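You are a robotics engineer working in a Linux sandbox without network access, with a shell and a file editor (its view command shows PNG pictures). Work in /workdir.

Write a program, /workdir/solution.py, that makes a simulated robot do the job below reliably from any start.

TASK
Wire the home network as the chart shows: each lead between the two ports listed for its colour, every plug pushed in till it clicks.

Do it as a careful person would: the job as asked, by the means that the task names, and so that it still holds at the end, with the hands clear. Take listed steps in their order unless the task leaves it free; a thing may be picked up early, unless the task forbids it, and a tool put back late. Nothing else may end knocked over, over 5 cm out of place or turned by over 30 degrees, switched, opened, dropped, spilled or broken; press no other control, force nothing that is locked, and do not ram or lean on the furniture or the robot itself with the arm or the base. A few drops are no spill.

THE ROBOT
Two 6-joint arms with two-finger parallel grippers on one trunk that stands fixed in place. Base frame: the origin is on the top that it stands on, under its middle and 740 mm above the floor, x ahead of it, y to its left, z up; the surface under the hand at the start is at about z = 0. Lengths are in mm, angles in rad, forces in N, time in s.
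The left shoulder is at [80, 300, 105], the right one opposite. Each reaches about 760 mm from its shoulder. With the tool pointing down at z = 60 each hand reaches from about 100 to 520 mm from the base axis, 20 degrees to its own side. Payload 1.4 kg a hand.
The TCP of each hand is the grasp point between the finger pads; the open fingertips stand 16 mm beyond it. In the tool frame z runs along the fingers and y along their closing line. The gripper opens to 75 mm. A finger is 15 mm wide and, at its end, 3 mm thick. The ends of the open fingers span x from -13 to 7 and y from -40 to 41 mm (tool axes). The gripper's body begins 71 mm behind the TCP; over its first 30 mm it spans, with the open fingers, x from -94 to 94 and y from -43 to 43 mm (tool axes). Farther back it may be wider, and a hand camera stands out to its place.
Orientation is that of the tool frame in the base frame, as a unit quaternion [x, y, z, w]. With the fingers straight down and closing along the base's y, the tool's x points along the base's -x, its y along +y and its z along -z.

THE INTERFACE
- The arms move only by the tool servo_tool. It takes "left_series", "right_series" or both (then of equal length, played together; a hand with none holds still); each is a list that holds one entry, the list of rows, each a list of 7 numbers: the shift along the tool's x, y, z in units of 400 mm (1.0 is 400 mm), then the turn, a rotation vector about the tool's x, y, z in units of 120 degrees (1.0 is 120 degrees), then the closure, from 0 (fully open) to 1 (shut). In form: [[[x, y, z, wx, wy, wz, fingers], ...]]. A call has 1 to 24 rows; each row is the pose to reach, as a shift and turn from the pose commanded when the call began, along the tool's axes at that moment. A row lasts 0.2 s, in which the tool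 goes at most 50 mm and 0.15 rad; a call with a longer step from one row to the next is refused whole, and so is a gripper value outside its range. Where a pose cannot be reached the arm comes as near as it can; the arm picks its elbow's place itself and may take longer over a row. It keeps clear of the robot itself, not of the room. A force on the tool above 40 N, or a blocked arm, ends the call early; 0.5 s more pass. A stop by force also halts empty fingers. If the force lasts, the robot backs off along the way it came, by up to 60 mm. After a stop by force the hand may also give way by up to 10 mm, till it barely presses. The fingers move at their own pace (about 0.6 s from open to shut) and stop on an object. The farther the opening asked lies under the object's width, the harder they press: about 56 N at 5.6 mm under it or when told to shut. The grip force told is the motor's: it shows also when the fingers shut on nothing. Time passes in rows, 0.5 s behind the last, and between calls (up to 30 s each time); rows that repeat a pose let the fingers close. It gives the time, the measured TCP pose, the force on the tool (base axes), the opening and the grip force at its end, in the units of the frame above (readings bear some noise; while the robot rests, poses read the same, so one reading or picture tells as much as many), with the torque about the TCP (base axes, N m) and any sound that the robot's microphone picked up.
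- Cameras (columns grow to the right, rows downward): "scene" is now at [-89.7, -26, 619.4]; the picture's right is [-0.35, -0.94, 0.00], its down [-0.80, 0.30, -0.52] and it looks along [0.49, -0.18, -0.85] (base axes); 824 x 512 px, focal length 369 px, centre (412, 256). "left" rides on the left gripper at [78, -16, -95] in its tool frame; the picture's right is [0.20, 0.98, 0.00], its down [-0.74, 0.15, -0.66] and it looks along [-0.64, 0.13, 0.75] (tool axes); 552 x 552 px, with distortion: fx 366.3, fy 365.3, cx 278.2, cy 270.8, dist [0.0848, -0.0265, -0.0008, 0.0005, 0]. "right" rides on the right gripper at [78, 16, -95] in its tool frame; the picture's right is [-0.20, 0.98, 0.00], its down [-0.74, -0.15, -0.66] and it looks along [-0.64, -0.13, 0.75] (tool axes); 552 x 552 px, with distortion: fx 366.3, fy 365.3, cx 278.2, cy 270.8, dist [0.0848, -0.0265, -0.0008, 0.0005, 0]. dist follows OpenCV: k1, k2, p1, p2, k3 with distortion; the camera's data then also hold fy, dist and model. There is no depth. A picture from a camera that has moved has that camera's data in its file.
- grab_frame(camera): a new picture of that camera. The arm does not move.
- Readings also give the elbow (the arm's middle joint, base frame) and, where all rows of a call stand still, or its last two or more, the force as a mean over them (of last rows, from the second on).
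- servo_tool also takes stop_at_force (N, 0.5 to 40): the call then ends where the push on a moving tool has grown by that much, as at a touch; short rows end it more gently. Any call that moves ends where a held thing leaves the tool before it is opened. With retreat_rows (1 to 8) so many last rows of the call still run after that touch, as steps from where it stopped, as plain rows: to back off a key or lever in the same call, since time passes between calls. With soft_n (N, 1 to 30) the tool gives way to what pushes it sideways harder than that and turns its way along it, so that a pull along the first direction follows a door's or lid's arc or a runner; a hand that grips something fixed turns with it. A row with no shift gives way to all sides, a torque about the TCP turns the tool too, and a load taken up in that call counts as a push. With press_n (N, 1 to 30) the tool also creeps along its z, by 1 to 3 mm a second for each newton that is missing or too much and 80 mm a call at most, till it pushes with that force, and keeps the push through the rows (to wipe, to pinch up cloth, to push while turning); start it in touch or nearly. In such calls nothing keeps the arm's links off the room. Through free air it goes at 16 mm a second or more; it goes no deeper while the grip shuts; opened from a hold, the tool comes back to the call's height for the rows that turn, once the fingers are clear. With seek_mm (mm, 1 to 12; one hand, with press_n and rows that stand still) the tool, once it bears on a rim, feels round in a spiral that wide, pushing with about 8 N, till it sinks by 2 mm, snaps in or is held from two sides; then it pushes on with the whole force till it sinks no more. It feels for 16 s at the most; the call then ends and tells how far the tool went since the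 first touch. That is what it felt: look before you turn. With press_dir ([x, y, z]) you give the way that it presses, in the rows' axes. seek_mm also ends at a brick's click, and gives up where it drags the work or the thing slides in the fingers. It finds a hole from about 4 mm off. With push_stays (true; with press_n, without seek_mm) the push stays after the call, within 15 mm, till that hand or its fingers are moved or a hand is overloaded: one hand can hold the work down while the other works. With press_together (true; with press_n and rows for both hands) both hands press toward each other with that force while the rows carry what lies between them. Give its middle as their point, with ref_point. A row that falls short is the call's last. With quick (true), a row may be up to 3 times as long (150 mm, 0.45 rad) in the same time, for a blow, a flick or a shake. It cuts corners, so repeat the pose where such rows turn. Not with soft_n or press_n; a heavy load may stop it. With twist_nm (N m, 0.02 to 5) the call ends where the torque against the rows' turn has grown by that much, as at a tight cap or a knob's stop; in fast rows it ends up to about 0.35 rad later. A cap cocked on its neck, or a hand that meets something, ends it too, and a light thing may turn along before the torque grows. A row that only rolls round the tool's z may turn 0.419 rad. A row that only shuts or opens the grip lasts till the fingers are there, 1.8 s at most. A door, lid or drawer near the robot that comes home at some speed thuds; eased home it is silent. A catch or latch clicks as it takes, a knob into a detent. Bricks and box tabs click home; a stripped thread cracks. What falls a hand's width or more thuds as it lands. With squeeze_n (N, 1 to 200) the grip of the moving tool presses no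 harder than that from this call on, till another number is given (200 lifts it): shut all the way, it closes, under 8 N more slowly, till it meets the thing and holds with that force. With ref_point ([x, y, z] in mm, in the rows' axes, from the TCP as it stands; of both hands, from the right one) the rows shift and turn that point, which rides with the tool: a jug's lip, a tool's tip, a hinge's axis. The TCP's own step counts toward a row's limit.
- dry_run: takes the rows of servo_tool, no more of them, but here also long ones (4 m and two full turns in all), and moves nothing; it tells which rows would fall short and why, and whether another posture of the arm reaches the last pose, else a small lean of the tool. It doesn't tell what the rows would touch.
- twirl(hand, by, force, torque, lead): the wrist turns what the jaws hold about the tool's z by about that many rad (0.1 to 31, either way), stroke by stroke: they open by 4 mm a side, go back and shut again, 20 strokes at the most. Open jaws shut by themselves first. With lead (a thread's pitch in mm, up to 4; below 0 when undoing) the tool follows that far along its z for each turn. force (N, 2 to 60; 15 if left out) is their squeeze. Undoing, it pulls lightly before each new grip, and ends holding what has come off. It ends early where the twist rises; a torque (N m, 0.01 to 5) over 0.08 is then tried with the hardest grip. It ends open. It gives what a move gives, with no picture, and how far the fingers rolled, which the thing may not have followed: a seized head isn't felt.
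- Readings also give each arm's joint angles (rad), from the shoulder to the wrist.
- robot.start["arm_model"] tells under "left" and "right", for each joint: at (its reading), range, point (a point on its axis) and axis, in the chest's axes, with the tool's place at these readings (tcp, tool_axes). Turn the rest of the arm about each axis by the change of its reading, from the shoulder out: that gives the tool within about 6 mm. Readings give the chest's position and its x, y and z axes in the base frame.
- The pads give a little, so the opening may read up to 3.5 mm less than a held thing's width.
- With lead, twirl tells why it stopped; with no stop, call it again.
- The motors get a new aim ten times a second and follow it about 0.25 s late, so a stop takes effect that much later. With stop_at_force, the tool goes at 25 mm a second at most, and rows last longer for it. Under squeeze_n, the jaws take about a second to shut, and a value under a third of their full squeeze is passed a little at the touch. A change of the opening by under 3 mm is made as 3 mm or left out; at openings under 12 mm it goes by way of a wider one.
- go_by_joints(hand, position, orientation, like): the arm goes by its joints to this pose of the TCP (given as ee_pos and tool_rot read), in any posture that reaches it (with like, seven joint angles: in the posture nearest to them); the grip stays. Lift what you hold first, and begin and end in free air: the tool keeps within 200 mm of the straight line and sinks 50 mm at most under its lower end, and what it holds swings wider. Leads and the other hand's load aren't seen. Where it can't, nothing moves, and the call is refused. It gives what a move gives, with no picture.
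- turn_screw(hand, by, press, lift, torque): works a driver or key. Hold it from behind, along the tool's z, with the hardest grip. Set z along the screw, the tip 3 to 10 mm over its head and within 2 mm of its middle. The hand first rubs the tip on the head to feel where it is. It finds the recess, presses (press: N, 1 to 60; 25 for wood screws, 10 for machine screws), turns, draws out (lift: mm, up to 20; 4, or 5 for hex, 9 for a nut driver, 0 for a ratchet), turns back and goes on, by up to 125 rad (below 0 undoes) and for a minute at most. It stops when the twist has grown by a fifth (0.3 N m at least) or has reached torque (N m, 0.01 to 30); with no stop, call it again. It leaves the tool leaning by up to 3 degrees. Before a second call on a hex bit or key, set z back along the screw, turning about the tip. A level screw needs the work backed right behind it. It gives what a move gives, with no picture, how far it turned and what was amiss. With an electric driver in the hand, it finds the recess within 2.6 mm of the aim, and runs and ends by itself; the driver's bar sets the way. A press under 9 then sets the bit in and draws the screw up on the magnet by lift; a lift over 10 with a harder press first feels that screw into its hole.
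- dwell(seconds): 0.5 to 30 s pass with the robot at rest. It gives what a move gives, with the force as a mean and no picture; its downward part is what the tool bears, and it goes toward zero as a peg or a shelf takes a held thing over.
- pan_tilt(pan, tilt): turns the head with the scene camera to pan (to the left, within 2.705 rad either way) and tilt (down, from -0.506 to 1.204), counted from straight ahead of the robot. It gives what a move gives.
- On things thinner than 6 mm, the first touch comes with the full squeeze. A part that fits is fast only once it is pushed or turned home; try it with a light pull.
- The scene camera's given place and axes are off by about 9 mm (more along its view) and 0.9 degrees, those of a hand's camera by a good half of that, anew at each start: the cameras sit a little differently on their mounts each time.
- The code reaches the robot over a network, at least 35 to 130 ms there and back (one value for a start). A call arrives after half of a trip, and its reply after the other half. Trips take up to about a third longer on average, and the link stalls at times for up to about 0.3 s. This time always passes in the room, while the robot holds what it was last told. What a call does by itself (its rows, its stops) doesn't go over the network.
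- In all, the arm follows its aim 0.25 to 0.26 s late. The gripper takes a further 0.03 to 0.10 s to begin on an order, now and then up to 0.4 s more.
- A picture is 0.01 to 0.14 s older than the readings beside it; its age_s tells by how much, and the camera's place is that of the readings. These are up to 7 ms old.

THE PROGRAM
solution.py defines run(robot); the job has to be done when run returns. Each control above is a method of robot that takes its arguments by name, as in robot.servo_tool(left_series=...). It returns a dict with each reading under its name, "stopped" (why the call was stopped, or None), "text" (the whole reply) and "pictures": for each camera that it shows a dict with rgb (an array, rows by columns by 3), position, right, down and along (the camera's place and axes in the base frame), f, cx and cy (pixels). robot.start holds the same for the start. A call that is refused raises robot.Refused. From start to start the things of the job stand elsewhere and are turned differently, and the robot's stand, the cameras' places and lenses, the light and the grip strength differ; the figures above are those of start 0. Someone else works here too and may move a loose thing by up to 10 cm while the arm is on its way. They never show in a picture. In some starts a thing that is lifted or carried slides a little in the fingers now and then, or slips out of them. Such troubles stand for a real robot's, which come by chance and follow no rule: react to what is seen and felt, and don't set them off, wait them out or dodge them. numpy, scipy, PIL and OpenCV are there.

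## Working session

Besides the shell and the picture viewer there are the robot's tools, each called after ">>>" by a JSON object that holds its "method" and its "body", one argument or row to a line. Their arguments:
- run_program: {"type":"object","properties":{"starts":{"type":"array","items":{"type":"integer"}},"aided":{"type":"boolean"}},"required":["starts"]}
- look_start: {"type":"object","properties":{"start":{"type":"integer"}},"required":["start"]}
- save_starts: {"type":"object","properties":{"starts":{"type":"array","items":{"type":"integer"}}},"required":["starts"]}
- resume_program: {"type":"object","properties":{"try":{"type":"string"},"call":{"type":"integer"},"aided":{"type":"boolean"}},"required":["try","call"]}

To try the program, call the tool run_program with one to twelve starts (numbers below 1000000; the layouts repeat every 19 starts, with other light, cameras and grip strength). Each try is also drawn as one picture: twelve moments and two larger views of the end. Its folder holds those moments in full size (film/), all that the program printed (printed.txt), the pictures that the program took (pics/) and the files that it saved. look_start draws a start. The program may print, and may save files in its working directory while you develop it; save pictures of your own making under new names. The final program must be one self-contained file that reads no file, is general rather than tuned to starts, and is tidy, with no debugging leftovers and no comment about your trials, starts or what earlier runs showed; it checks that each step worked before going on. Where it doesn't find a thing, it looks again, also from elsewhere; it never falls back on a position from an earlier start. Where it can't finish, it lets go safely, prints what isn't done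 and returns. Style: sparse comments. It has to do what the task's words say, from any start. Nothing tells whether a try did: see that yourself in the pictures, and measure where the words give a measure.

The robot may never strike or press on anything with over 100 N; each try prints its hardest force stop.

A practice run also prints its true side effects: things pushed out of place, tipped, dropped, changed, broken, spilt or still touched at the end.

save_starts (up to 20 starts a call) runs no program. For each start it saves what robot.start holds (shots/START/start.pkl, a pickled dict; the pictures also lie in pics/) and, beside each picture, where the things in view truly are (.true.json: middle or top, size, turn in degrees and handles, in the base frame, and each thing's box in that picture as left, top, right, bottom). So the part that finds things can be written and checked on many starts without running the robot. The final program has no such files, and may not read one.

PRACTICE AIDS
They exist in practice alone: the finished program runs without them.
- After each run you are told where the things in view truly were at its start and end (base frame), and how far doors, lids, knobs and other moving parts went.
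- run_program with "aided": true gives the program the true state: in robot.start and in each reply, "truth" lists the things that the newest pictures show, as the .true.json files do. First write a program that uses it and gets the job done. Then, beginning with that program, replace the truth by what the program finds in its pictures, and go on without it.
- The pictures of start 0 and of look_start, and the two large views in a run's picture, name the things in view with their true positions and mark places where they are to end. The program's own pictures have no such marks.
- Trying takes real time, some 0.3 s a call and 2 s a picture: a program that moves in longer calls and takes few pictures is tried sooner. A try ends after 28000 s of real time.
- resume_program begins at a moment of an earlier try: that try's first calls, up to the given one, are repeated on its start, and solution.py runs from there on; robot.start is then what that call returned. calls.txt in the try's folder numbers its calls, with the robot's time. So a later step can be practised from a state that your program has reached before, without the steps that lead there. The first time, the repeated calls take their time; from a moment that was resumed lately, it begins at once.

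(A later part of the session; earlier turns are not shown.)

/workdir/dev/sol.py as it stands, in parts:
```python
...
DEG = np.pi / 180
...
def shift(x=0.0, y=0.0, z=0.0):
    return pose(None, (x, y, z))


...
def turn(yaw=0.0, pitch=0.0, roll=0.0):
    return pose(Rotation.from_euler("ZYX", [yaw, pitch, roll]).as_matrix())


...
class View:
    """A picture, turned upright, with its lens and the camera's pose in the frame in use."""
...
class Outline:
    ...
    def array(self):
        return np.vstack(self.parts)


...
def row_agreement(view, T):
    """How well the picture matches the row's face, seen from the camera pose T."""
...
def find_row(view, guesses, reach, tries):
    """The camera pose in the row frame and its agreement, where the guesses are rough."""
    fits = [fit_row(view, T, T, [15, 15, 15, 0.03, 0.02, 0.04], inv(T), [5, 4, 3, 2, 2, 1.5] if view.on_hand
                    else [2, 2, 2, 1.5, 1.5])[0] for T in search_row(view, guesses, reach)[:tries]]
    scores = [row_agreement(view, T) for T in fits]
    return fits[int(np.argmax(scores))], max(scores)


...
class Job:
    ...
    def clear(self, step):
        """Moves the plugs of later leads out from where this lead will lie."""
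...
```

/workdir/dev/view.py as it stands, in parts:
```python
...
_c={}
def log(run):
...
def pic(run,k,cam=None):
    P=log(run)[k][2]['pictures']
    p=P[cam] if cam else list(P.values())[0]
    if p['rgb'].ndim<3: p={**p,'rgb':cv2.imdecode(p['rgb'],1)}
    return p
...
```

View /workdir/v/m.png

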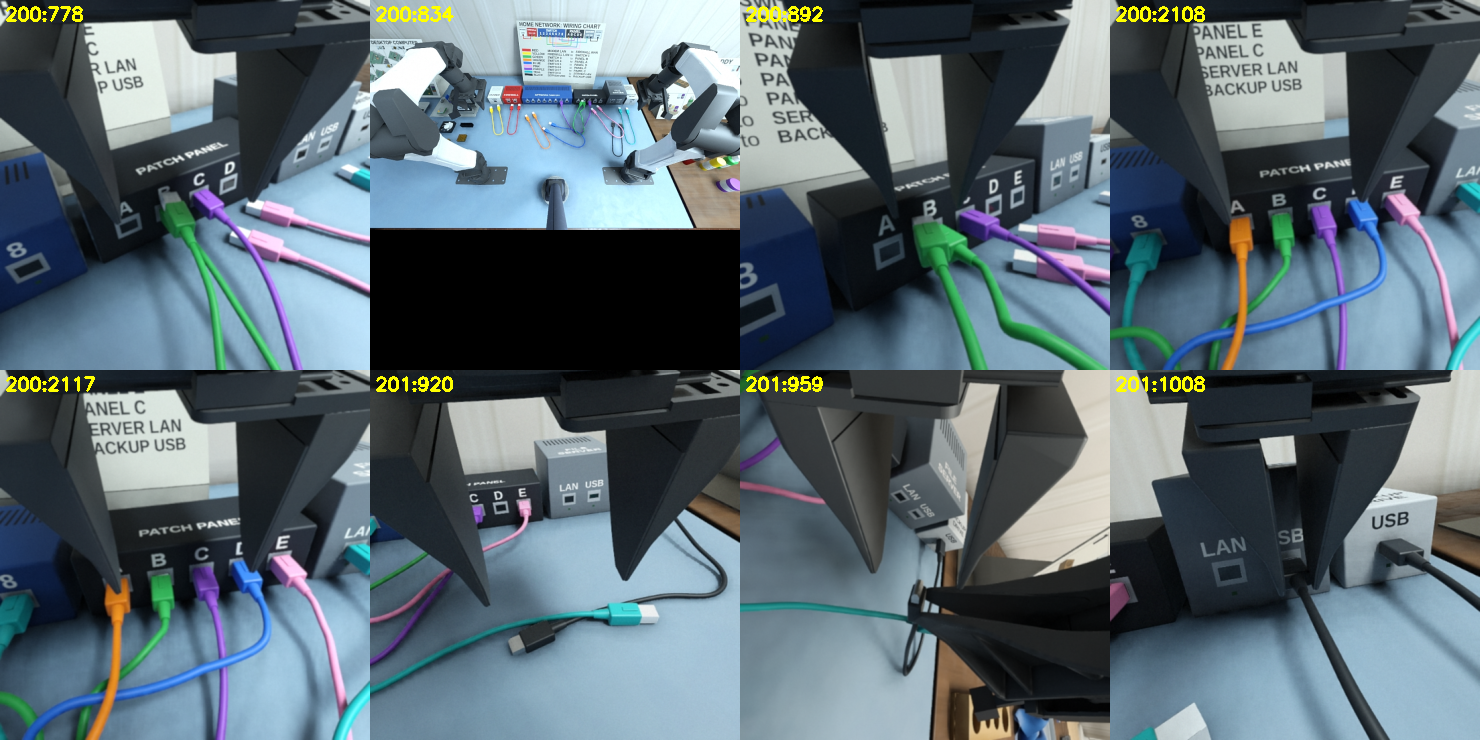

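```bash
cd /workdir/dev && cat > an77.py <<'E'
from view import *
import view as V
from sol import *
out=[]
for d in sorted(glob.glob('/workdir/runs/05*')):
    run=d.split('/')[-1];L=log(run);k=next(i for i,e in enumerate(L) if e[0]=='grab_frame')
    view=View(pic(run,k));V._c.clear()
    guesses = [turn(a * DEG) @ shift(-x, -60) @ view.told for a in (-4, -2, 0, 2, 4) for x in range(370, 551, 20)]
    T,a=find_row(view, guesses, (160, 15), 12)
    out.append((a,row_agreement(view,shift(0,31.2)@T),row_agreement(view,shift(20,0)@T)))
print(np.sort(np.array(out),0).T.round(2))
E
python an77.py; head -c 900 ../runs/051_start201/calls.txt; echo; grep -c . ../runs/051_start201/calls.txt; grep -i -m5 -E "snap|thud|stopp" ../runs/051_start201/calls.txt | cut -c1-300; ls ../runs/051_start201 ../runs/051_start201/film; ls ../runs/051_start201/pics | wc -l; ls ../runs/042_start95/pics | tail -3; grep -n "Job(" *.py | grep -v "^sol"
```

```text
[[0.62 0.65 0.65 0.65 0.66 0.66 0.66 0.67 0.68 0.68 0.68 0.69 0.69 0.7
  0.7  0.7  0.7  0.71 0.71 0.71 0.71 0.72 0.72 0.73]
 [0.49 0.5  0.5  0.51 0.51 0.52 0.52 0.52 0.52 0.52 0.53 0.53 0.53 0.53
  0.53 0.53 0.53 0.54 0.54 0.54 0.54 0.54 0.55 0.56]
 [0.32 0.34 0.34 0.34 0.35 0.36 0.36 0.36 0.36 0.37 0.37 0.37 0.37 0.37
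  0.37 0.37 0.37 0.38 0.38 0.38 0.38 0.38 0.39 0.39]]
1 1.1 s pan_tilt
2 1.2 s grab_frame
3 3.6 s go_by_joints
4 5.5 s servo_tool
5 5.6 s grab_frame
6 8.0 s servo_tool
7 8.0 s grab_frame
8 10.8 s servo_tool
9 10.9 s grab_frame
10 13.1 s servo_tool
11 13.1 s grab_frame
12 28.2 s servo_tool
13 29.0 s go_by_joints
14 30.7 s servo_tool
15 30.8 s grab_frame
16 33.4 s servo_tool
17 33.4 s grab_frame
18 35.8 s servo_tool
19 35.9 s grab_frame
20 38.1 s servo_tool
21 38.1 s grab_frame
22 52.0 s servo_tool
23 52.0 s grab_frame
24 62.6 s servo_tool
25 62.7 s grab_frame
26 67.8 s servo_tool
27 67.8 s grab_frame
28 69.9 s servo_tool
29 70.0 s grab_frame
30 72.4 s servo_tool
31 73.1 s servo_tool
32 74.7 s servo_tool
33 75.4 s servo_tool
34 75.5 s grab_frame
35 76.5 s servo_tool
36 80.9 s servo_tool
37 83.1 s servo_tool
38 84.4 s servo_tool
39 85.8 s servo_tool
40 88.5 s servo_tool
41 88.6 s grab_frame
42 95.2 s servo_tool
43 95.2 s grab_frame
44 99.4 s s
1241
../runs/051_start201:
calls.txt
film
film.png
log00.pkl
log01.pkl
log02.pkl
log03.pkl
log04.pkl
pics
printed.txt
solution.py
trace.txt

../runs/051_start201/film:
00_0s.png
01_110s.png
02_206s.png
03_444s.png
04_654s.png
05_902s.png
06_1072s.png
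07_1406s.png
08_1675s.png
09_1852s.png
10_1968s.png
11_2140s.png
678
cal2.py:21:    out.clear();t=time.time();j=Job(Fake(pickle.load(open(f,'rb'))));print(f[17:-4].replace('_start',':'),' '.join(out[-8:-4]),'|',' '.join(out[-4:]),'%.0fs'%(time.time()-t))
har.py:83:        job=Job(robot)
mock.py:7:        j=Job(Proxy(None,replay=(run,500),out='/tmp/l.pkl'));j.robot=None
rp.py:20:Job(r).run()
x30.py:30:    robot=start(robot);job=Job(robot);job.overview();n=int(os.getcwd().split('start')[-1]) if 'start' in os.getcwd() else -1
x31.py:25:    robot=start(robot);job=Job(robot);job.overview();n=int(os.getcwd().split('start')[-1])ls: cannot access '../runs/042_start95/pics': No such file or directory
```

```bash
cd /workdir; wc -l src/*; cat dev/build.sh; cat src/h_task.py
```

```text
   151 src/a_geom.py
   210 src/b_edges.py
    76 src/c_fingers.py
   351 src/d_plugs.py
    83 src/e_cords.py
    43 src/e_kin.py
   256 src/f_arm.py
   594 src/g_hand.py
   606 src/h_task.py
  2370 total
cd /workdir; cat src/*.py > dev/sol.py; python3 dev/lint.py


# ---------------------------------------------------------------- the job

LEFT, RIGHT = 0, 1
# The leads in their order, each with the end that goes first and how many of its ends must be in before the next.
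STEPS = [("purple", LEFT, 2), ("green", RIGHT, 2), ("pink", LEFT, 2), ("teal", LEFT, 1), ("black", RIGHT, 2),
         ("teal", LEFT, 2), ("blue", RIGHT, 2), ("orange", RIGHT, 2), ("red", LEFT, 2), ("yellow", LEFT, 2)]
# Where a lead's plugs can wait: clear of the leads that come before it, and of those that the second end would fall on.
WAITING = {"purple": (-110, -175), "green": (-190, -90), "pink": (-150, -275), "teal": (-130, -440), "black": (-110, -365),
           "blue": (-185, 30), "orange": (-165, 110), "red": (-100, 240), "yellow": (-110, 130)}
# Headings for the free leg of a lead that has one end plugged in, each with a heading for its plug.
SPREADS = np.array([(85, 85), (100, 100), (70, 70), (55, 55), (115, 115), (40, 40), (90, 55), (90, 40), (90, 25)]) * DEG
FIRST_LOOKS = {
    "left": [(-110, 250, 90, 0, 10), (-70, 180, 70, 12, 28), (-150, 140, 110, -10, 6), (-120, 30, 90, 5, 20)],
    "right": [(-150, -400, 110, -5, 0), (-70, -330, 70, -12, 28), (-110, -260, 90, 0, 10), (-140, -140, 100, 10, 14)],
}
TABLE = (-330, 0, -520, 380)
CARRY, HIGH = 85.0, 170.0
SURE = 0.5
TIME_ALLOWED = 24000
# What the robot hides of the table: its fingers, in the tool frame, and its posts and their plates.
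FINGERS = np.vstack([corners(np.array(box)) for box in ([(-25, -46, 0), (12, 46, 22)], [(-70, -70, -71), (15, 70, -60)])])
POSTS = [corners(np.array(box) * (1, side, 1)) for side in (-1, 1)
         for box in ([(-40, 0, 0), (45, 50, 60)], [(-40, 185, 0), (85, 415, 15)], [(-30, 250, 0), (115, 350, 150)])]


def cord_length(colour):
    return 270.0 if colour in ("red", "yellow", "black") else 350.0


def inward(colour, port):
    """Positive if the lead's other port is to the left of this one."""
    return 1 if port == CHART[colour][RIGHT] else -1


def off_bow(colour, points):
    """How far these points lie outside the bow that the lead makes once it is plugged in."""
    left, right = (PORTS[port] for port in CHART[colour])
    half = (left - right) / 2
    depth = 44 + cord_length(colour) / 2 - 0.0045 * half ** 2

    def spread(back):
        return half * (1 - ramp(back, 40, depth) ** 2) ** 0.7

    back, aside = -points[..., :1], np.abs(points[..., 1:2] - (left + right) / 2)
    curve = depth * np.sin(np.linspace(0, np.pi / 2, 32))
    gap = np.hypot(back - curve, aside - spread(curve)).min(-1)
    return np.where((aside < spread(back))[..., 0], -gap, gap)


class Sighting:
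    def __init__(self, score, plug, fresh=False):
        self.score, self.plug, self.fresh = score, plug, fresh
        self.middle = middle_of(plug)


class Job:
    def __init__(self, robot):
        self.robot, self.plugged, self.loose = robot, {}, {colour: [] for colour in CHART}
        self.first = {colour: first for colour, first, _ in STEPS}
        self.laid, self.deadline = {colour: [] for colour in CHART}, time.monotonic() + TIME_ALLOWED
        self.mishap = self.tried_port = self.scene = self.maps = self.black_cord = self.located = None
        self.fumbles, self.rebuffs, self.searches, self.fetches = (dict.fromkeys(CHART, 0) for _ in range(4))
        robot.pan_tilt(pan=0.0, tilt=0.95)
        view = View(robot.grab_frame(camera="scene")["pictures"]["scene"])
        guesses = [turn(a * DEG) @ shift(-x, -60) @ view.told for a in (-4, -2, 0, 2, 4) for x in range(370, 551, 20)]
        self.head = find_row(view, guesses, (160, 15), 12)[0]
        rough = self.head @ inv(view.told)
        self.base = shift(rough[0, 3] + rough[2, 3], rough[1, 3]) @ turn(angles(rough)[0])
        self.hands = [Hand(robot, side, self.base, self.plugged) for side in ("left", "right")]
        first_views = []
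        for hand in self.hands:
            for back, up in (0, 0), (-25, 25), (20, 10):
                hand.forget()
                views, agreement = hand.calibrate(np.add(FIRST_LOOKS[hand.side], (back, 0, up, 0, 0)))
                if agreement > 0.64:
                    break
            first_views += views
            hand.withdraw()
        self.overview()
        for view in first_views:
            self.note_plugs(view)

    def open_ports(self, colour):
        return [port for port in CHART[colour] if port not in self.plugged]

    def bows(self):
        return [colour for colour in CHART if not self.open_ports(colour)]

    def likely(self, colour):
        return [seen for seen in self.loose[colour] if seen.score > 0.22][:len(self.open_ports(colour))]

    def use(self, hand):
        for other in self.hands:
            if other is not hand:
                other.withdraw()
        return hand

    def hands_for(self, y):
        return self.hands if y > self.base[1, 3] else self.hands[::-1]

    def from_black(self, plug):
        return np.linalg.norm(self.black_cord - middle_of(plug), axis=1).min()

    def pick(self, hand, colour, plug, hold):
        self.scene = self.located = None
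        self.fumbles[colour] += 1
        self.use(hand).pick(colour, plug, hold, self.from_black(plug) < 70)
        self.fumbles[colour] = 0

    def plugs_in(self, view, colour, area, thorough):
        """Black plugs show poorly from afar and shadows look like them, so they are sought by their cord."""
        if colour != "black":
            return find_plugs(view, colour, area, thorough)
        if not view.on_hand:
            return [(0.35, plug) for plug in self.ends(colour, self.black_cord)]
        return [(score * (1 if self.from_black(plug) < 30 else 0.4), plug)
                for score, plug in find_plugs(view, colour, area, thorough)]

    def note_plugs(self, view, sought=None):
        """Brings the places of the loose plugs up to date."""
        x, y, _ = view.T[:3, 3]
        area = (max(x + 15, TABLE[0]), x + 270, max(y - 170, TABLE[2]), min(y + 170, TABLE[3])) if view.on_hand else TABLE
        for colour in CHART:
            if not self.open_ports(colour):
                continue
            found = [Sighting(score, plug, view.on_hand) for score, plug in self.plugs_in(view, colour, area, colour == sought)]
            for old in self.loose[colour]:
                spots = carry(old.plug, [(0, 0, 0), (-20, -8, 0), (-20, 8, 0), (-45, 0, 0)])
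                same = [new for new in found if np.linalg.norm(new.middle - old.middle) < 12]
                if colour == "black" and not view.on_hand:
                    old.score *= 0.9 if self.from_black(old.plug) < 15 else 0.2
                elif view.shows(view.project(spots)).all() and not same:
                    old.score *= 0.6 if not view.on_hand else 0.3 if np.hypot(*spots[0, :2] - (x, y)) < 240 else 0.9
                if not same or old.score > same[0].score and (old.fresh or not view.on_hand):
                    found = [new for new in found if new not in same] + [old]
            self.loose[colour] = sorted((seen for seen in found if seen.score > 0.12), key=lambda seen: -seen.score)[:4]

    def overview(self):
        """Looks at the whole table, unless nothing has been touched since the last time."""
        if self.scene:
            return
        for hand in self.hands:
            hand.withdraw()
        self.scene = view = View(self.robot.grab_frame(camera="scene")["pictures"]["scene"])
        view.T = self.head
        balance(view)
        self.maps = lead_maps(view)
        for hand in self.hands:
            view.hide(carry(inv(view.T) @ hand.tool(), FINGERS))
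        clear = view.hidden.copy()
        for post in POSTS:
            view.hide(carry(inv(view.told), post))
        self.maps["black"][~view.shows(view.project(GRID))] = 0.2
        self.black_cord, view.hidden = self.cord("black"), clear
        for port, colour in self.plugged.items():
            hide_plug(view, colour, seat(port, shape_of(colour).nose[0]))
        self.note_plugs(view)

    def cord(self, colour, plug=None):
        """The line of a lead, from behind this plug or else from the end that is plugged in, if one is."""
        if plug is None and len(self.open_ports(colour)) == 2:
            return trace_loose(self.maps, colour, lead_length(colour) - 20)
        leeway = 12 if plug is None else 4
        if plug is None:
            plug = seat(next(port for port in CHART[colour] if port in self.plugged), 17)
        starts = [(*carry(plug, (-45, y, 0))[:2], heading(plug) + np.pi) for y in range(-leeway, leeway + 1, 2)]
        return trace(self.maps, colour, np.array(starts), lead_length(colour) - 55)

    def ends(self, colour, line):
        """The loose plugs, as the line of their lead suggests them."""
        parts = [line, line[::-1]][:len(self.open_ports(colour)) * (len(line) > 25)]
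        return [lying(colour, *part[-1, :2], np.arctan2(*(part[-2] - part[-9])[1::-1])) for part in parts]

    def look_at(self, x, y, z=90, yaw=0.0, sought=None):
        hand = self.use(self.hands_for(y)[0])
        hand.opening = 70
        hand.travel(hand.within_reach(x - 35 * np.cos(yaw), y - 35 * np.sin(yaw), z, yaw), pace=40, rest=3)
        view = hand.look()
        self.note_plugs(view, sought)
        return view

    def places_to_look(self, colour):
        def unsure(z):
            return [(*seen.middle[:2], z) for seen in self.loose[colour] if not (seen.fresh and seen.score > SURE)][:2]

        for z in (90, 110):
            self.overview()
            ends = [middle_of(plug) for plug in self.ends(colour, self.cord(colour))]
            middles = ends if len(ends) == 1 else [seen.middle for seen in self.likely(colour)] or ends
            if middles:
                yield *np.mean(middles, 0)[:2], z
            yield from unsure(z)
            yield from [(x, y, z) for x, y, _ in ends if np.hypot(*np.mean(middles, 0)[:2] - (x, y)) > 60]
            self.scene = None
        near = np.mean(middles, 0)[1] if middles else PORTS[self.open_ports(colour)[0]]
        yield from sorted([(x, y, 130) for x in (-90, -220) for y in range(-440, 321, 150)],
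                          key=lambda place: abs(place[1] - near))[:2 + 5 * self.searches[colour]]
        yield from unsure(80)

    def locate(self, colour):
        """The loose plugs of a lead, freshly seen, from left to right."""
        if self.located != colour:
            self.search(colour)
        plugs = [seen.plug for seen in self.likely(colour) if seen.fresh]
        self.searches[colour] = 0 if plugs else self.searches[colour] + 1
        across = sum(T[:3, 1] for T in plugs) + np.eye(3)[1]
        return sorted(plugs, key=lambda T: -middle_of(T) @ across)

    def search(self, colour):
        for seen in self.loose[colour]:
            seen.score, seen.fresh = min(seen.score, 0.45), False
        for k, place in enumerate(self.places_to_look(colour)):
            yaw = (0, 20, -20)[(k // 2 + self.searches[colour]) % 3] * DEG
            with suppress(Mishap):
                self.look_at(*place, yaw, colour if k or self.searches[colour] else None)
            if sum(seen.fresh and seen.score > SURE for seen in self.loose[colour]) >= len(self.open_ports(colour)):
                break
        self.located = colour

    def crossed(self, colour, left, right):
        """Whether the legs of a lead cross, so that the plug on the left belongs on the right."""
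        if wrap(heading(left) - heading(right)) < 12 * DEG:
            return False
        self.overview()
        line = self.cord(colour, left)
        ways = np.unwrap(np.arctan2(*np.diff(line, axis=0).T[1::-1]))
        gaps = np.linalg.norm(line - middle_of(right), axis=1)
        return gaps.argmin() > 35 and gaps.min() < 25 and ways[gaps.argmin() - 3] - ways[0] < -2

    def expect(self, colour, *plugs):
        """Notes where the loose plugs of a lead should now be."""
        self.loose[colour] = [Sighting(0.45, plug) for plug in plugs if plug is not None]

    def other_leads(self, colour):
        return np.float32(np.max([self.maps[other] for other in CHART if other != colour], 0) > 0.5)

    def crowding(self, colour, mate, ahead):
        """How much lies on each cell of the table, or will once the leads ahead are in."""
        taken = self.other_leads(colour) + (GRID[..., 0] > -6)
        others = [seen.plug for other in CHART if other != colour for seen in self.likely(other)]
        for plug in others + [mate] * (mate is not None):
            along, aside, _ = np.moveaxis(carry(inv(level(plug)), GRID), -1, 0)
            taken += 2 * (np.hypot(along + 22, aside) < 16) + 0.5 * (np.abs(along + 85) < 50) * (np.abs(aside) < 4)
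        for other in set(ahead) | set(self.bows()):
            gap = off_bow(other, GRID)
            taken += 5 * (gap < 8) + 0.06 * ramp(gap, 45, 8)
        return taken

    def spots(self, colour, wishes, mate, ahead=(), beside=0.0):
        """Places to lay a plug, the best first: near a wish and clear of other leads. Beside leaves room to its left."""
        x, y, _ = np.moveaxis(GRID, -1, 0)
        taken = self.crowding(colour, None if beside else mate, ahead)
        stale = sum(30 * (np.hypot(x - T[0, 3], y - T[1, 3]) < 22) for T in self.laid[colour][-3:])
        allowed = (x >= -270) & (x <= -30) & (y >= -490) & (y <= 340) & (x % 4 == 0) & (y % 4 == 0)
        options = []
        for k, wish in enumerate(wishes):
            around = np.moveaxis(np.mgrid[-80:81:2, -80:81:2, 0:1][..., 0], 0, -1) @ wish[:3, :3]
            footprint = (np.abs(around[..., 0] + 24) < 27) & (np.abs(around[..., 1] - beside / 2) < 16 + abs(beside) / 2)
            cost = 2 * cv2.filter2D(taken, -1, np.float32(footprint)) + np.hypot(x - wish[0, 3], y - wish[1, 3]) + stale + 6 * k
            if mate is not None and not beside:
                cost += 3 * np.maximum(25 - (y - mate[1, 3]) * np.sign(wish[1, 3] - mate[1, 3]), 0)
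            slack = allowed.copy()
            for port in set(CHART[colour]) & set(self.plugged):
                slack &= np.linalg.norm(GRID - 110 * wish[:3, 0] - (-40, PORTS[port], 0), axis=-1) < cord_length(colour) - 100
            cells = {}
            for option in sorted(zip(cost[slack], x[slack], y[slack])):
                cells.setdefault((option[1] // 20, option[2] // 20), (*option, heading(wish)))
            options += list(cells.values())[:120 if len(wishes) == 1 else 25]
        return [lying(colour, *place) for _, *place in sorted(options)]

    def wishes(self, colour, plug, mate, ahead):
        """Where a plug would lie best, and how far to its left its mate will follow it."""
        if len(self.open_ports(colour)) == 1:
            port = next(port for port in CHART[colour] if port in self.plugged)
< truncated lines 289-336 >
...  line, beyond = self.cord(colour, plug)[::-1], 45
        elif anchored:
            line = self.cord(colour)
            beyond = lead_length(colour) - 40 - STEP * len(line)
        else:
            line, beyond = self.cord(colour)[::(-1) ** self.fetches[colour]], 5
        reach = beyond + STEP * np.arange(len(line))[::-1]
        cost = (60 * on_grid(cv2.blur(self.other_leads(colour), (9, 9)), line) + 0.08 * reach
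                + 12 * ramp(line[:, 0], -110, -50) + 3 * np.cos(reach / 8 + 2 * self.fetches[colour]))
        for k in np.argsort(cost):
            if not (2 <= k < len(line) - 2 and 60 < reach[k] < leg_length(colour) - 30 and line[k, 0] < -65):
                continue
            way = np.arctan2(*(line[k + 2] - line[k - 2])[1::-1])
            for hand, yaw in [(hand, way + a) for hand in self.hands_for(line[k, 1]) for a in (0, np.pi)]:
                if all(hand.reaches(hand_pose((*line[k, :2], z), yaw)) for z in (16, CRUISE)):
                    self.scene = self.located = None
                    self.use(hand).pinch(colour, line[k - 2:k + 3], yaw, reach[k])
                    return self.set_down(hand, self.targets(hand, mate, ahead), mate)
        raise Cramped("the cord is out of reach")

    def targets(self, hand, mate, ahead=()):
        """Places for the plug that this hand holds."""
        return self.spots(hand.colour, self.wishes(hand.colour, hand.tool() @ hand.held, mate, ahead)[0], mate, ahead)

    def on_leash(self, colour, plug, grip):
        """This pose, or one nearer to the lead's port if it would draw the cord taut. The hand is so far behind the nose."""
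        for port in set(CHART[colour]) & set(self.plugged):
            way = carry(plug, (-grip - 15, 0, 0)) - (-50, PORTS[port], PORT_Z)
            plug = shift(*-max(np.linalg.norm(way) + grip - cord_length(colour), 0) * unit(way)) @ plug
        return plug

    def set_down(self, hand, targets, mate, beside=0.0):
        colour, here = hand.colour, hand.tool() @ hand.held
        target = next((T for T in targets if hand.can_lay(T) and self.fit_for(colour, T)), None)
        if target is None:
            unturned = lying(colour, min(here[0, 3], -90), here[1, 3], heading(here))
            partly = [partly_turned(here, T, share) for share in (0.7, 0.4, 0) for T in targets[:12]]
            target = next((T for T in partly if hand.can_lay(T)), unturned)
        self.expect(colour, target, target @ shift(0, beside) if beside else mate)
        self.laid[colour].append(target)
        # A plug that hangs by its cord is lifted clear, and the cord is laid out behind it.
        slack = max(np.linalg.norm(hand.held[:3, 3]) - 45, 0)
        route = [shift(*-0.3 * slack * here[:2, 0]) @ raised(level(here), CARRY + 0.3 * slack)]
        if beside:
            route += [raised(shift(*here[:3, 3]), CARRY + 20)] + [shift(-d, 0, 60) @ target for d in (20, 35)]
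        elif not slack and len(self.open_ports(colour)) == 1 and abs(heading(target)) < abs(heading(here)) - 20 * DEG:
            # The cord springs back unless it is bent further.
            route += [target @ shift(-25, 0, 45) @ turn(-np.sign(heading(target)) * a * DEG) @ shift(25) for a in (0, 30, 50)]
        route += [target @ shift(0.5 * slack, 0, 55 + 0.6 * slack), target @ shift(0.15 * slack, 0, 50)]
        hand.bring(*(self.on_leash(colour, plug, slack + 45) for plug in route))
        hand.lay(target)

    def blocks(self, colour, middle, other):
        """Whether a plug that lies here is in the way of another lead."""
        case = (colour, len(self.open_ports(colour)), other)
        behind_plugs = min([seen.middle[0] - 55 for seen in self.likely(other)] + [-140])
        return (off_bow(other, middle) < 14 + 12 * ramp(middle[0], -50, -130)
                or case == ("yellow", 2, "red") and middle[1] > PORTS["firewall LAN"]
                or case == ("teal", 1, "black") and middle[0] > behind_plugs)

    def in_the_way(self, colour, other):
        return [seen.plug for seen in self.likely(colour) if self.blocks(colour, seen.middle, other)]

    def clear(self, step):
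        """Moves the plugs of later leads out from where this lead will lie."""
        colour = STEPS[step][0]
        later = [name for name, _, ends in STEPS[step:] if ends == 2]
        tries = dict.fromkeys(CHART, 0)
        self.overview()
        while True:
            waiting = [other for other in CHART if other != colour and tries[other] < 3 and self.in_the_way(other, colour)]
            if not waiting or time.monotonic() > self.deadline:
                return
            other = self.located if self.located in waiting and not self.mishap else min(waiting, key=tries.get)
            tries[other] += 1
            with self.attempt(other):
                plugs = self.locate(other)
                blocking = [T for T in plugs if any(T is block for block in self.in_the_way(other, colour))]
                if blocking:
                    # The plug on the side that the lead is to go to, or that the noses point to, moves away from its mate.
                    leftward = WAITING[other][1] - blocking[-1][1, 3] - 20
                    leftward = leftward if abs(leftward) > 70 else heading(blocking[0])
                    plug = blocking[(int(tries[other]) + (leftward > 0)) % len(blocking)]
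                    ahead = later[:(later + [other]).index(other)]
                    self.move_plug(other, plug, next((T for T in plugs if T is not plug), None), ahead)
                    tries[other] += 0.5
                    self.locate(other)

    @contextmanager
    def attempt(self, colour):
        """Where a step fails, or a picture makes no sense, the hands put down what they hold."""
        self.mishap = None
        try:
            yield
        except (Mishap, ValueError, IndexError) as mishap:
            self.rebuffs[colour] += isinstance(mishap, Unseated)
            self.mishap, self.scene, self.located = mishap, None, None
            for hand in self.hands:
                if hand.held is not None:
                    self.put_down(hand)
                if hand.held is not None or hand.tips() < 28:
                    with suppress(Mishap):
                        hand.let_go(hand.opening or hand.width + 10)

    def put_down(self, hand):
        colour = hand.colour
        with suppress(Mishap):
            hand.back_out()
            others = [seen.plug for seen in self.loose[colour]] if len(self.open_ports(colour)) == 2 else []
            mate = others[-1] if others else None
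            self.set_down(hand, self.targets(hand, mate), mate)
        if hand.held is not None:
            with suppress(Mishap):
                here = hand.tool() @ hand.held
                hand.lay(lying(colour, min(here[0, 3], -60), here[1, 3], heading(here)))

    def station(self, hand, helper):
        """A pose in the air for the plug that one hand holds, with its nose toward the other hand."""
        colour, tail = hand.colour, (-120, 0, 0)
        here = carry(level(hand.tool() @ hand.held), tail)
        anchors = [(-100, PORTS[port], PORT_Z) for port in CHART[colour] if port in self.plugged]

        def cost(plug):
            taut = sum(max(np.linalg.norm(carry(plug, tail) - anchor) + 170 - cord_length(colour), 0) for anchor in anchors)
            return np.linalg.norm(carry(plug, tail) - here) + 60 * abs(heading(plug)) + 4 * taut

        trials = [shift(x, y, 110) @ turn(-share * helper.quarter(), -30 * DEG)
                  for x in (-115, -150, -185) for y in range(-330, 171, 25) for share in (0.7, 0.85, 1, 1.15)]
        for plug in sorted(trials, key=cost):
            holds = hand.holding(plug), plug @ grasp_pose(colour, shift(-25))
            if all(hand.reaches(tool, 0.15) for tool in holds) and helper.can_help(plug) and hand.allowed(*holds):
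                return plug
        raise Mishap("no place where the hands can meet")

    def turn_over(self, hand, flip):
        """With the other hand's help, gets the held plug upright and into a firm hold."""
        if hand.bare() < 4:
            raise Mishap("the plug is held too near its nose")
        helper = next(other for other in self.hands if other is not hand)
        station, quarter = self.station(hand, helper), helper.quarter()

        def spin(*strokes):
            for start, end in strokes:
                helper.spin(hand, gap, start, end)
            hand.study(station)

        hand.go(hand.holding(station), pace=22)
        with helper.helping(hand) as gap:
            if hand.on_side() or not (flip and hand.firm()):
                spin((0, quarter * hand.on_side()))
                flip = hand.inverted()
            if flip:
                before = np.mean(hand.latch)
                spin((quarter, 0), (quarter, 0))
                if hand.inverted() and np.mean(hand.latch) < before:
                    spin((0, quarter), (0, quarter))
        self.rebuffs[hand.colour] = 0

    def take(self, colour, plug, mate, port):
        """Gets a plug upright into the firm hold of a hand that reaches the port. Gives that hand."""
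        ways = [(hand, hold) for hand, hold in self.ways(colour, plug, FIRM + LIGHT[:-1], (plug[1, 3] + 2 * PORTS[port]) / 3)
                if hand.reaches(grasp_pose(colour, seat(port, 15)))]
        if not ways:
            raise Cramped("the plug is out of reach")
        hand, hold = ways[0]
        self.pick(hand, colour, plug, hold)
        self.expect(colour, mate)
        if not hand.firm():
            target = next((T for T in self.targets(hand, mate) if hand.takes(colour, T, along=-8) and hand.can_lay(T)), None)
            if target is not None:
                hand.bring(raised(level(plug), 60), raised(target, 60))
                hand.lean_back(target)
        above = raised(level(hand.tool() @ hand.held), CARRY)
        hand.bring(above)
        if shape_of(colour) is NETWORK and min(hand.latch) < 1.2 and not hand.on_side():
            hand.study(above)
        # A plug that keeps failing to go in may be the wrong way up, which a USB plug does not show.
        flip = hand.inverted() or self.rebuffs[colour] > (1 if shape_of(colour) is USB else 3)
        if flip or hand.on_side() or not hand.fit_for(port):
            self.turn_over(hand, flip)
        return hand

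    def plug_end(self, colour, setbacks):
        """Plugs in one end of a lead, or lays a plug so that this can be done."""
        plugs, ports = self.locate(colour), self.open_ports(colour)
        if not plugs:
            return self.fetch(colour, None, None)
        if len(plugs) == 2 and self.crossed(colour, *plugs):
            plugs.reverse()
        end = self.first[colour] % len(ports)
        plug, port = plugs[min(end, len(plugs) - 1)], ports[end]
        mate = next((T for T in plugs if T is not plug), None)
        if len(ports) == 2 and setbacks % 5 < 2:
            for this, other in (plug, mate), (mate, plug):
                if this is not None and any(off_bow(bow, middle_of(this)) < -5 for bow in self.bows()):
                    with suppress(Cramped):
                        return self.fetch(colour, this, other)
        if setbacks % 5 in (2, 4):
            return (self.move_plug if setbacks % 5 == 2 else self.fetch)(colour, plug, mate)
        try:
            hand = self.take(colour, plug, mate, port)
        except Cramped:
            return self.move_plug(colour, plug, mate)
        plug, route = level(hand.tool() @ hand.held), []
        if mate is not None and abs(mate[1, 3] - plug[1, 3]) < 100:
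            # Lifted high, the lead passes over its neighbours rather than sweeping them along.
            way = PORTS[port] - plug[1, 3]
            height = HIGH if abs(way) > 140 else CARRY
            route = [raised(plug, height), shift(min(plug[0, 3], -30), plug[1, 3] + np.clip(way, -120, 120), height)]
        hand.bring(*route, shift(-30, PORTS[port], 72))
        self.tried_port = port
        return hand.plug_in(port)

    def port_view(self, port, aside=25, z=85):
        view = self.look_at(0, PORTS[port] + aside, z)
        view.hidden = view.behind_hand
        return view

    def inspect(self, ports):
        """Looks at these ports. Notes which are empty, and pushes home a plug that is only part way in."""
        view = None
        for port in sorted(ports, key=PORTS.get):
            colour = next(colour for colour in CHART if port in CHART[colour])
            with self.attempt(colour):
                if view is None or abs(view.T[1, 3] - PORTS[port]) > 50:
                    view = self.port_view(port)
                short = shortfall(view, colour, port)
                for place in (-10, 75), (45, 75), (15, 105):
                    if port in self.plugged and short > 3.5:
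                        short = min(short, shortfall(self.port_view(port, *place), colour, port))
                if short == np.inf:
                    self.plugged.pop(port, None)
                elif short > 3.5 or port not in self.plugged:
                    self.mend(port, colour)

    def mend(self, port, colour):
        grasp = grasp_pose(colour, seat(port, 8), (44 * DEG, 0.0))
        hand = self.use(max(self.hands_for(PORTS[port]), key=lambda hand: hand.reaches(grasp)))
        hand.opening, hand.clicked = 25, False
        hand.travel(shift(0, 0, 30) @ grasp)
        hand.finish(port, colour)

    def wire(self, colour, ends):
        setbacks = 0
        for _ in range(16):
            missing = len(self.open_ports(colour))
            if 2 - missing >= ends or self.searches[colour] > 2 or time.monotonic() > self.deadline:
                break
            self.tried_port = None
            with self.attempt(colour):
                self.plug_end(colour, setbacks)
            if self.mishap and self.tried_port:
                self.inspect([self.tried_port])
            setbacks = 0 if self.tried_port else setbacks + 1
            if setbacks % 5 == 3:
                self.first[colour] = 1 - self.first[colour]
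        self.searches[colour] = 0

    def run(self):
        for _ in range(3):
            for step, (colour, _, ends) in enumerate(STEPS):
                if ends == 2 and self.open_ports(colour):
                    with self.attempt(colour):
                        self.clear(step)
                self.wire(colour, ends)
                if ends == 1:
                    with self.attempt(colour):
                        self.overview()
                    if not self.in_the_way(STEPS[step + 1][0], colour):
                        self.wire(colour, 2)
            self.inspect(list(self.plugged))
            if len(self.bows()) == len(CHART):
                break
        for hand in self.hands:
            with suppress(Mishap):
                hand.withdraw()
        for colour in CHART:
            for port in self.open_ports(colour):
                print(f"Not done: the {colour} lead is not in {port}.")


def run(robot):
    Job(robot).run()
```

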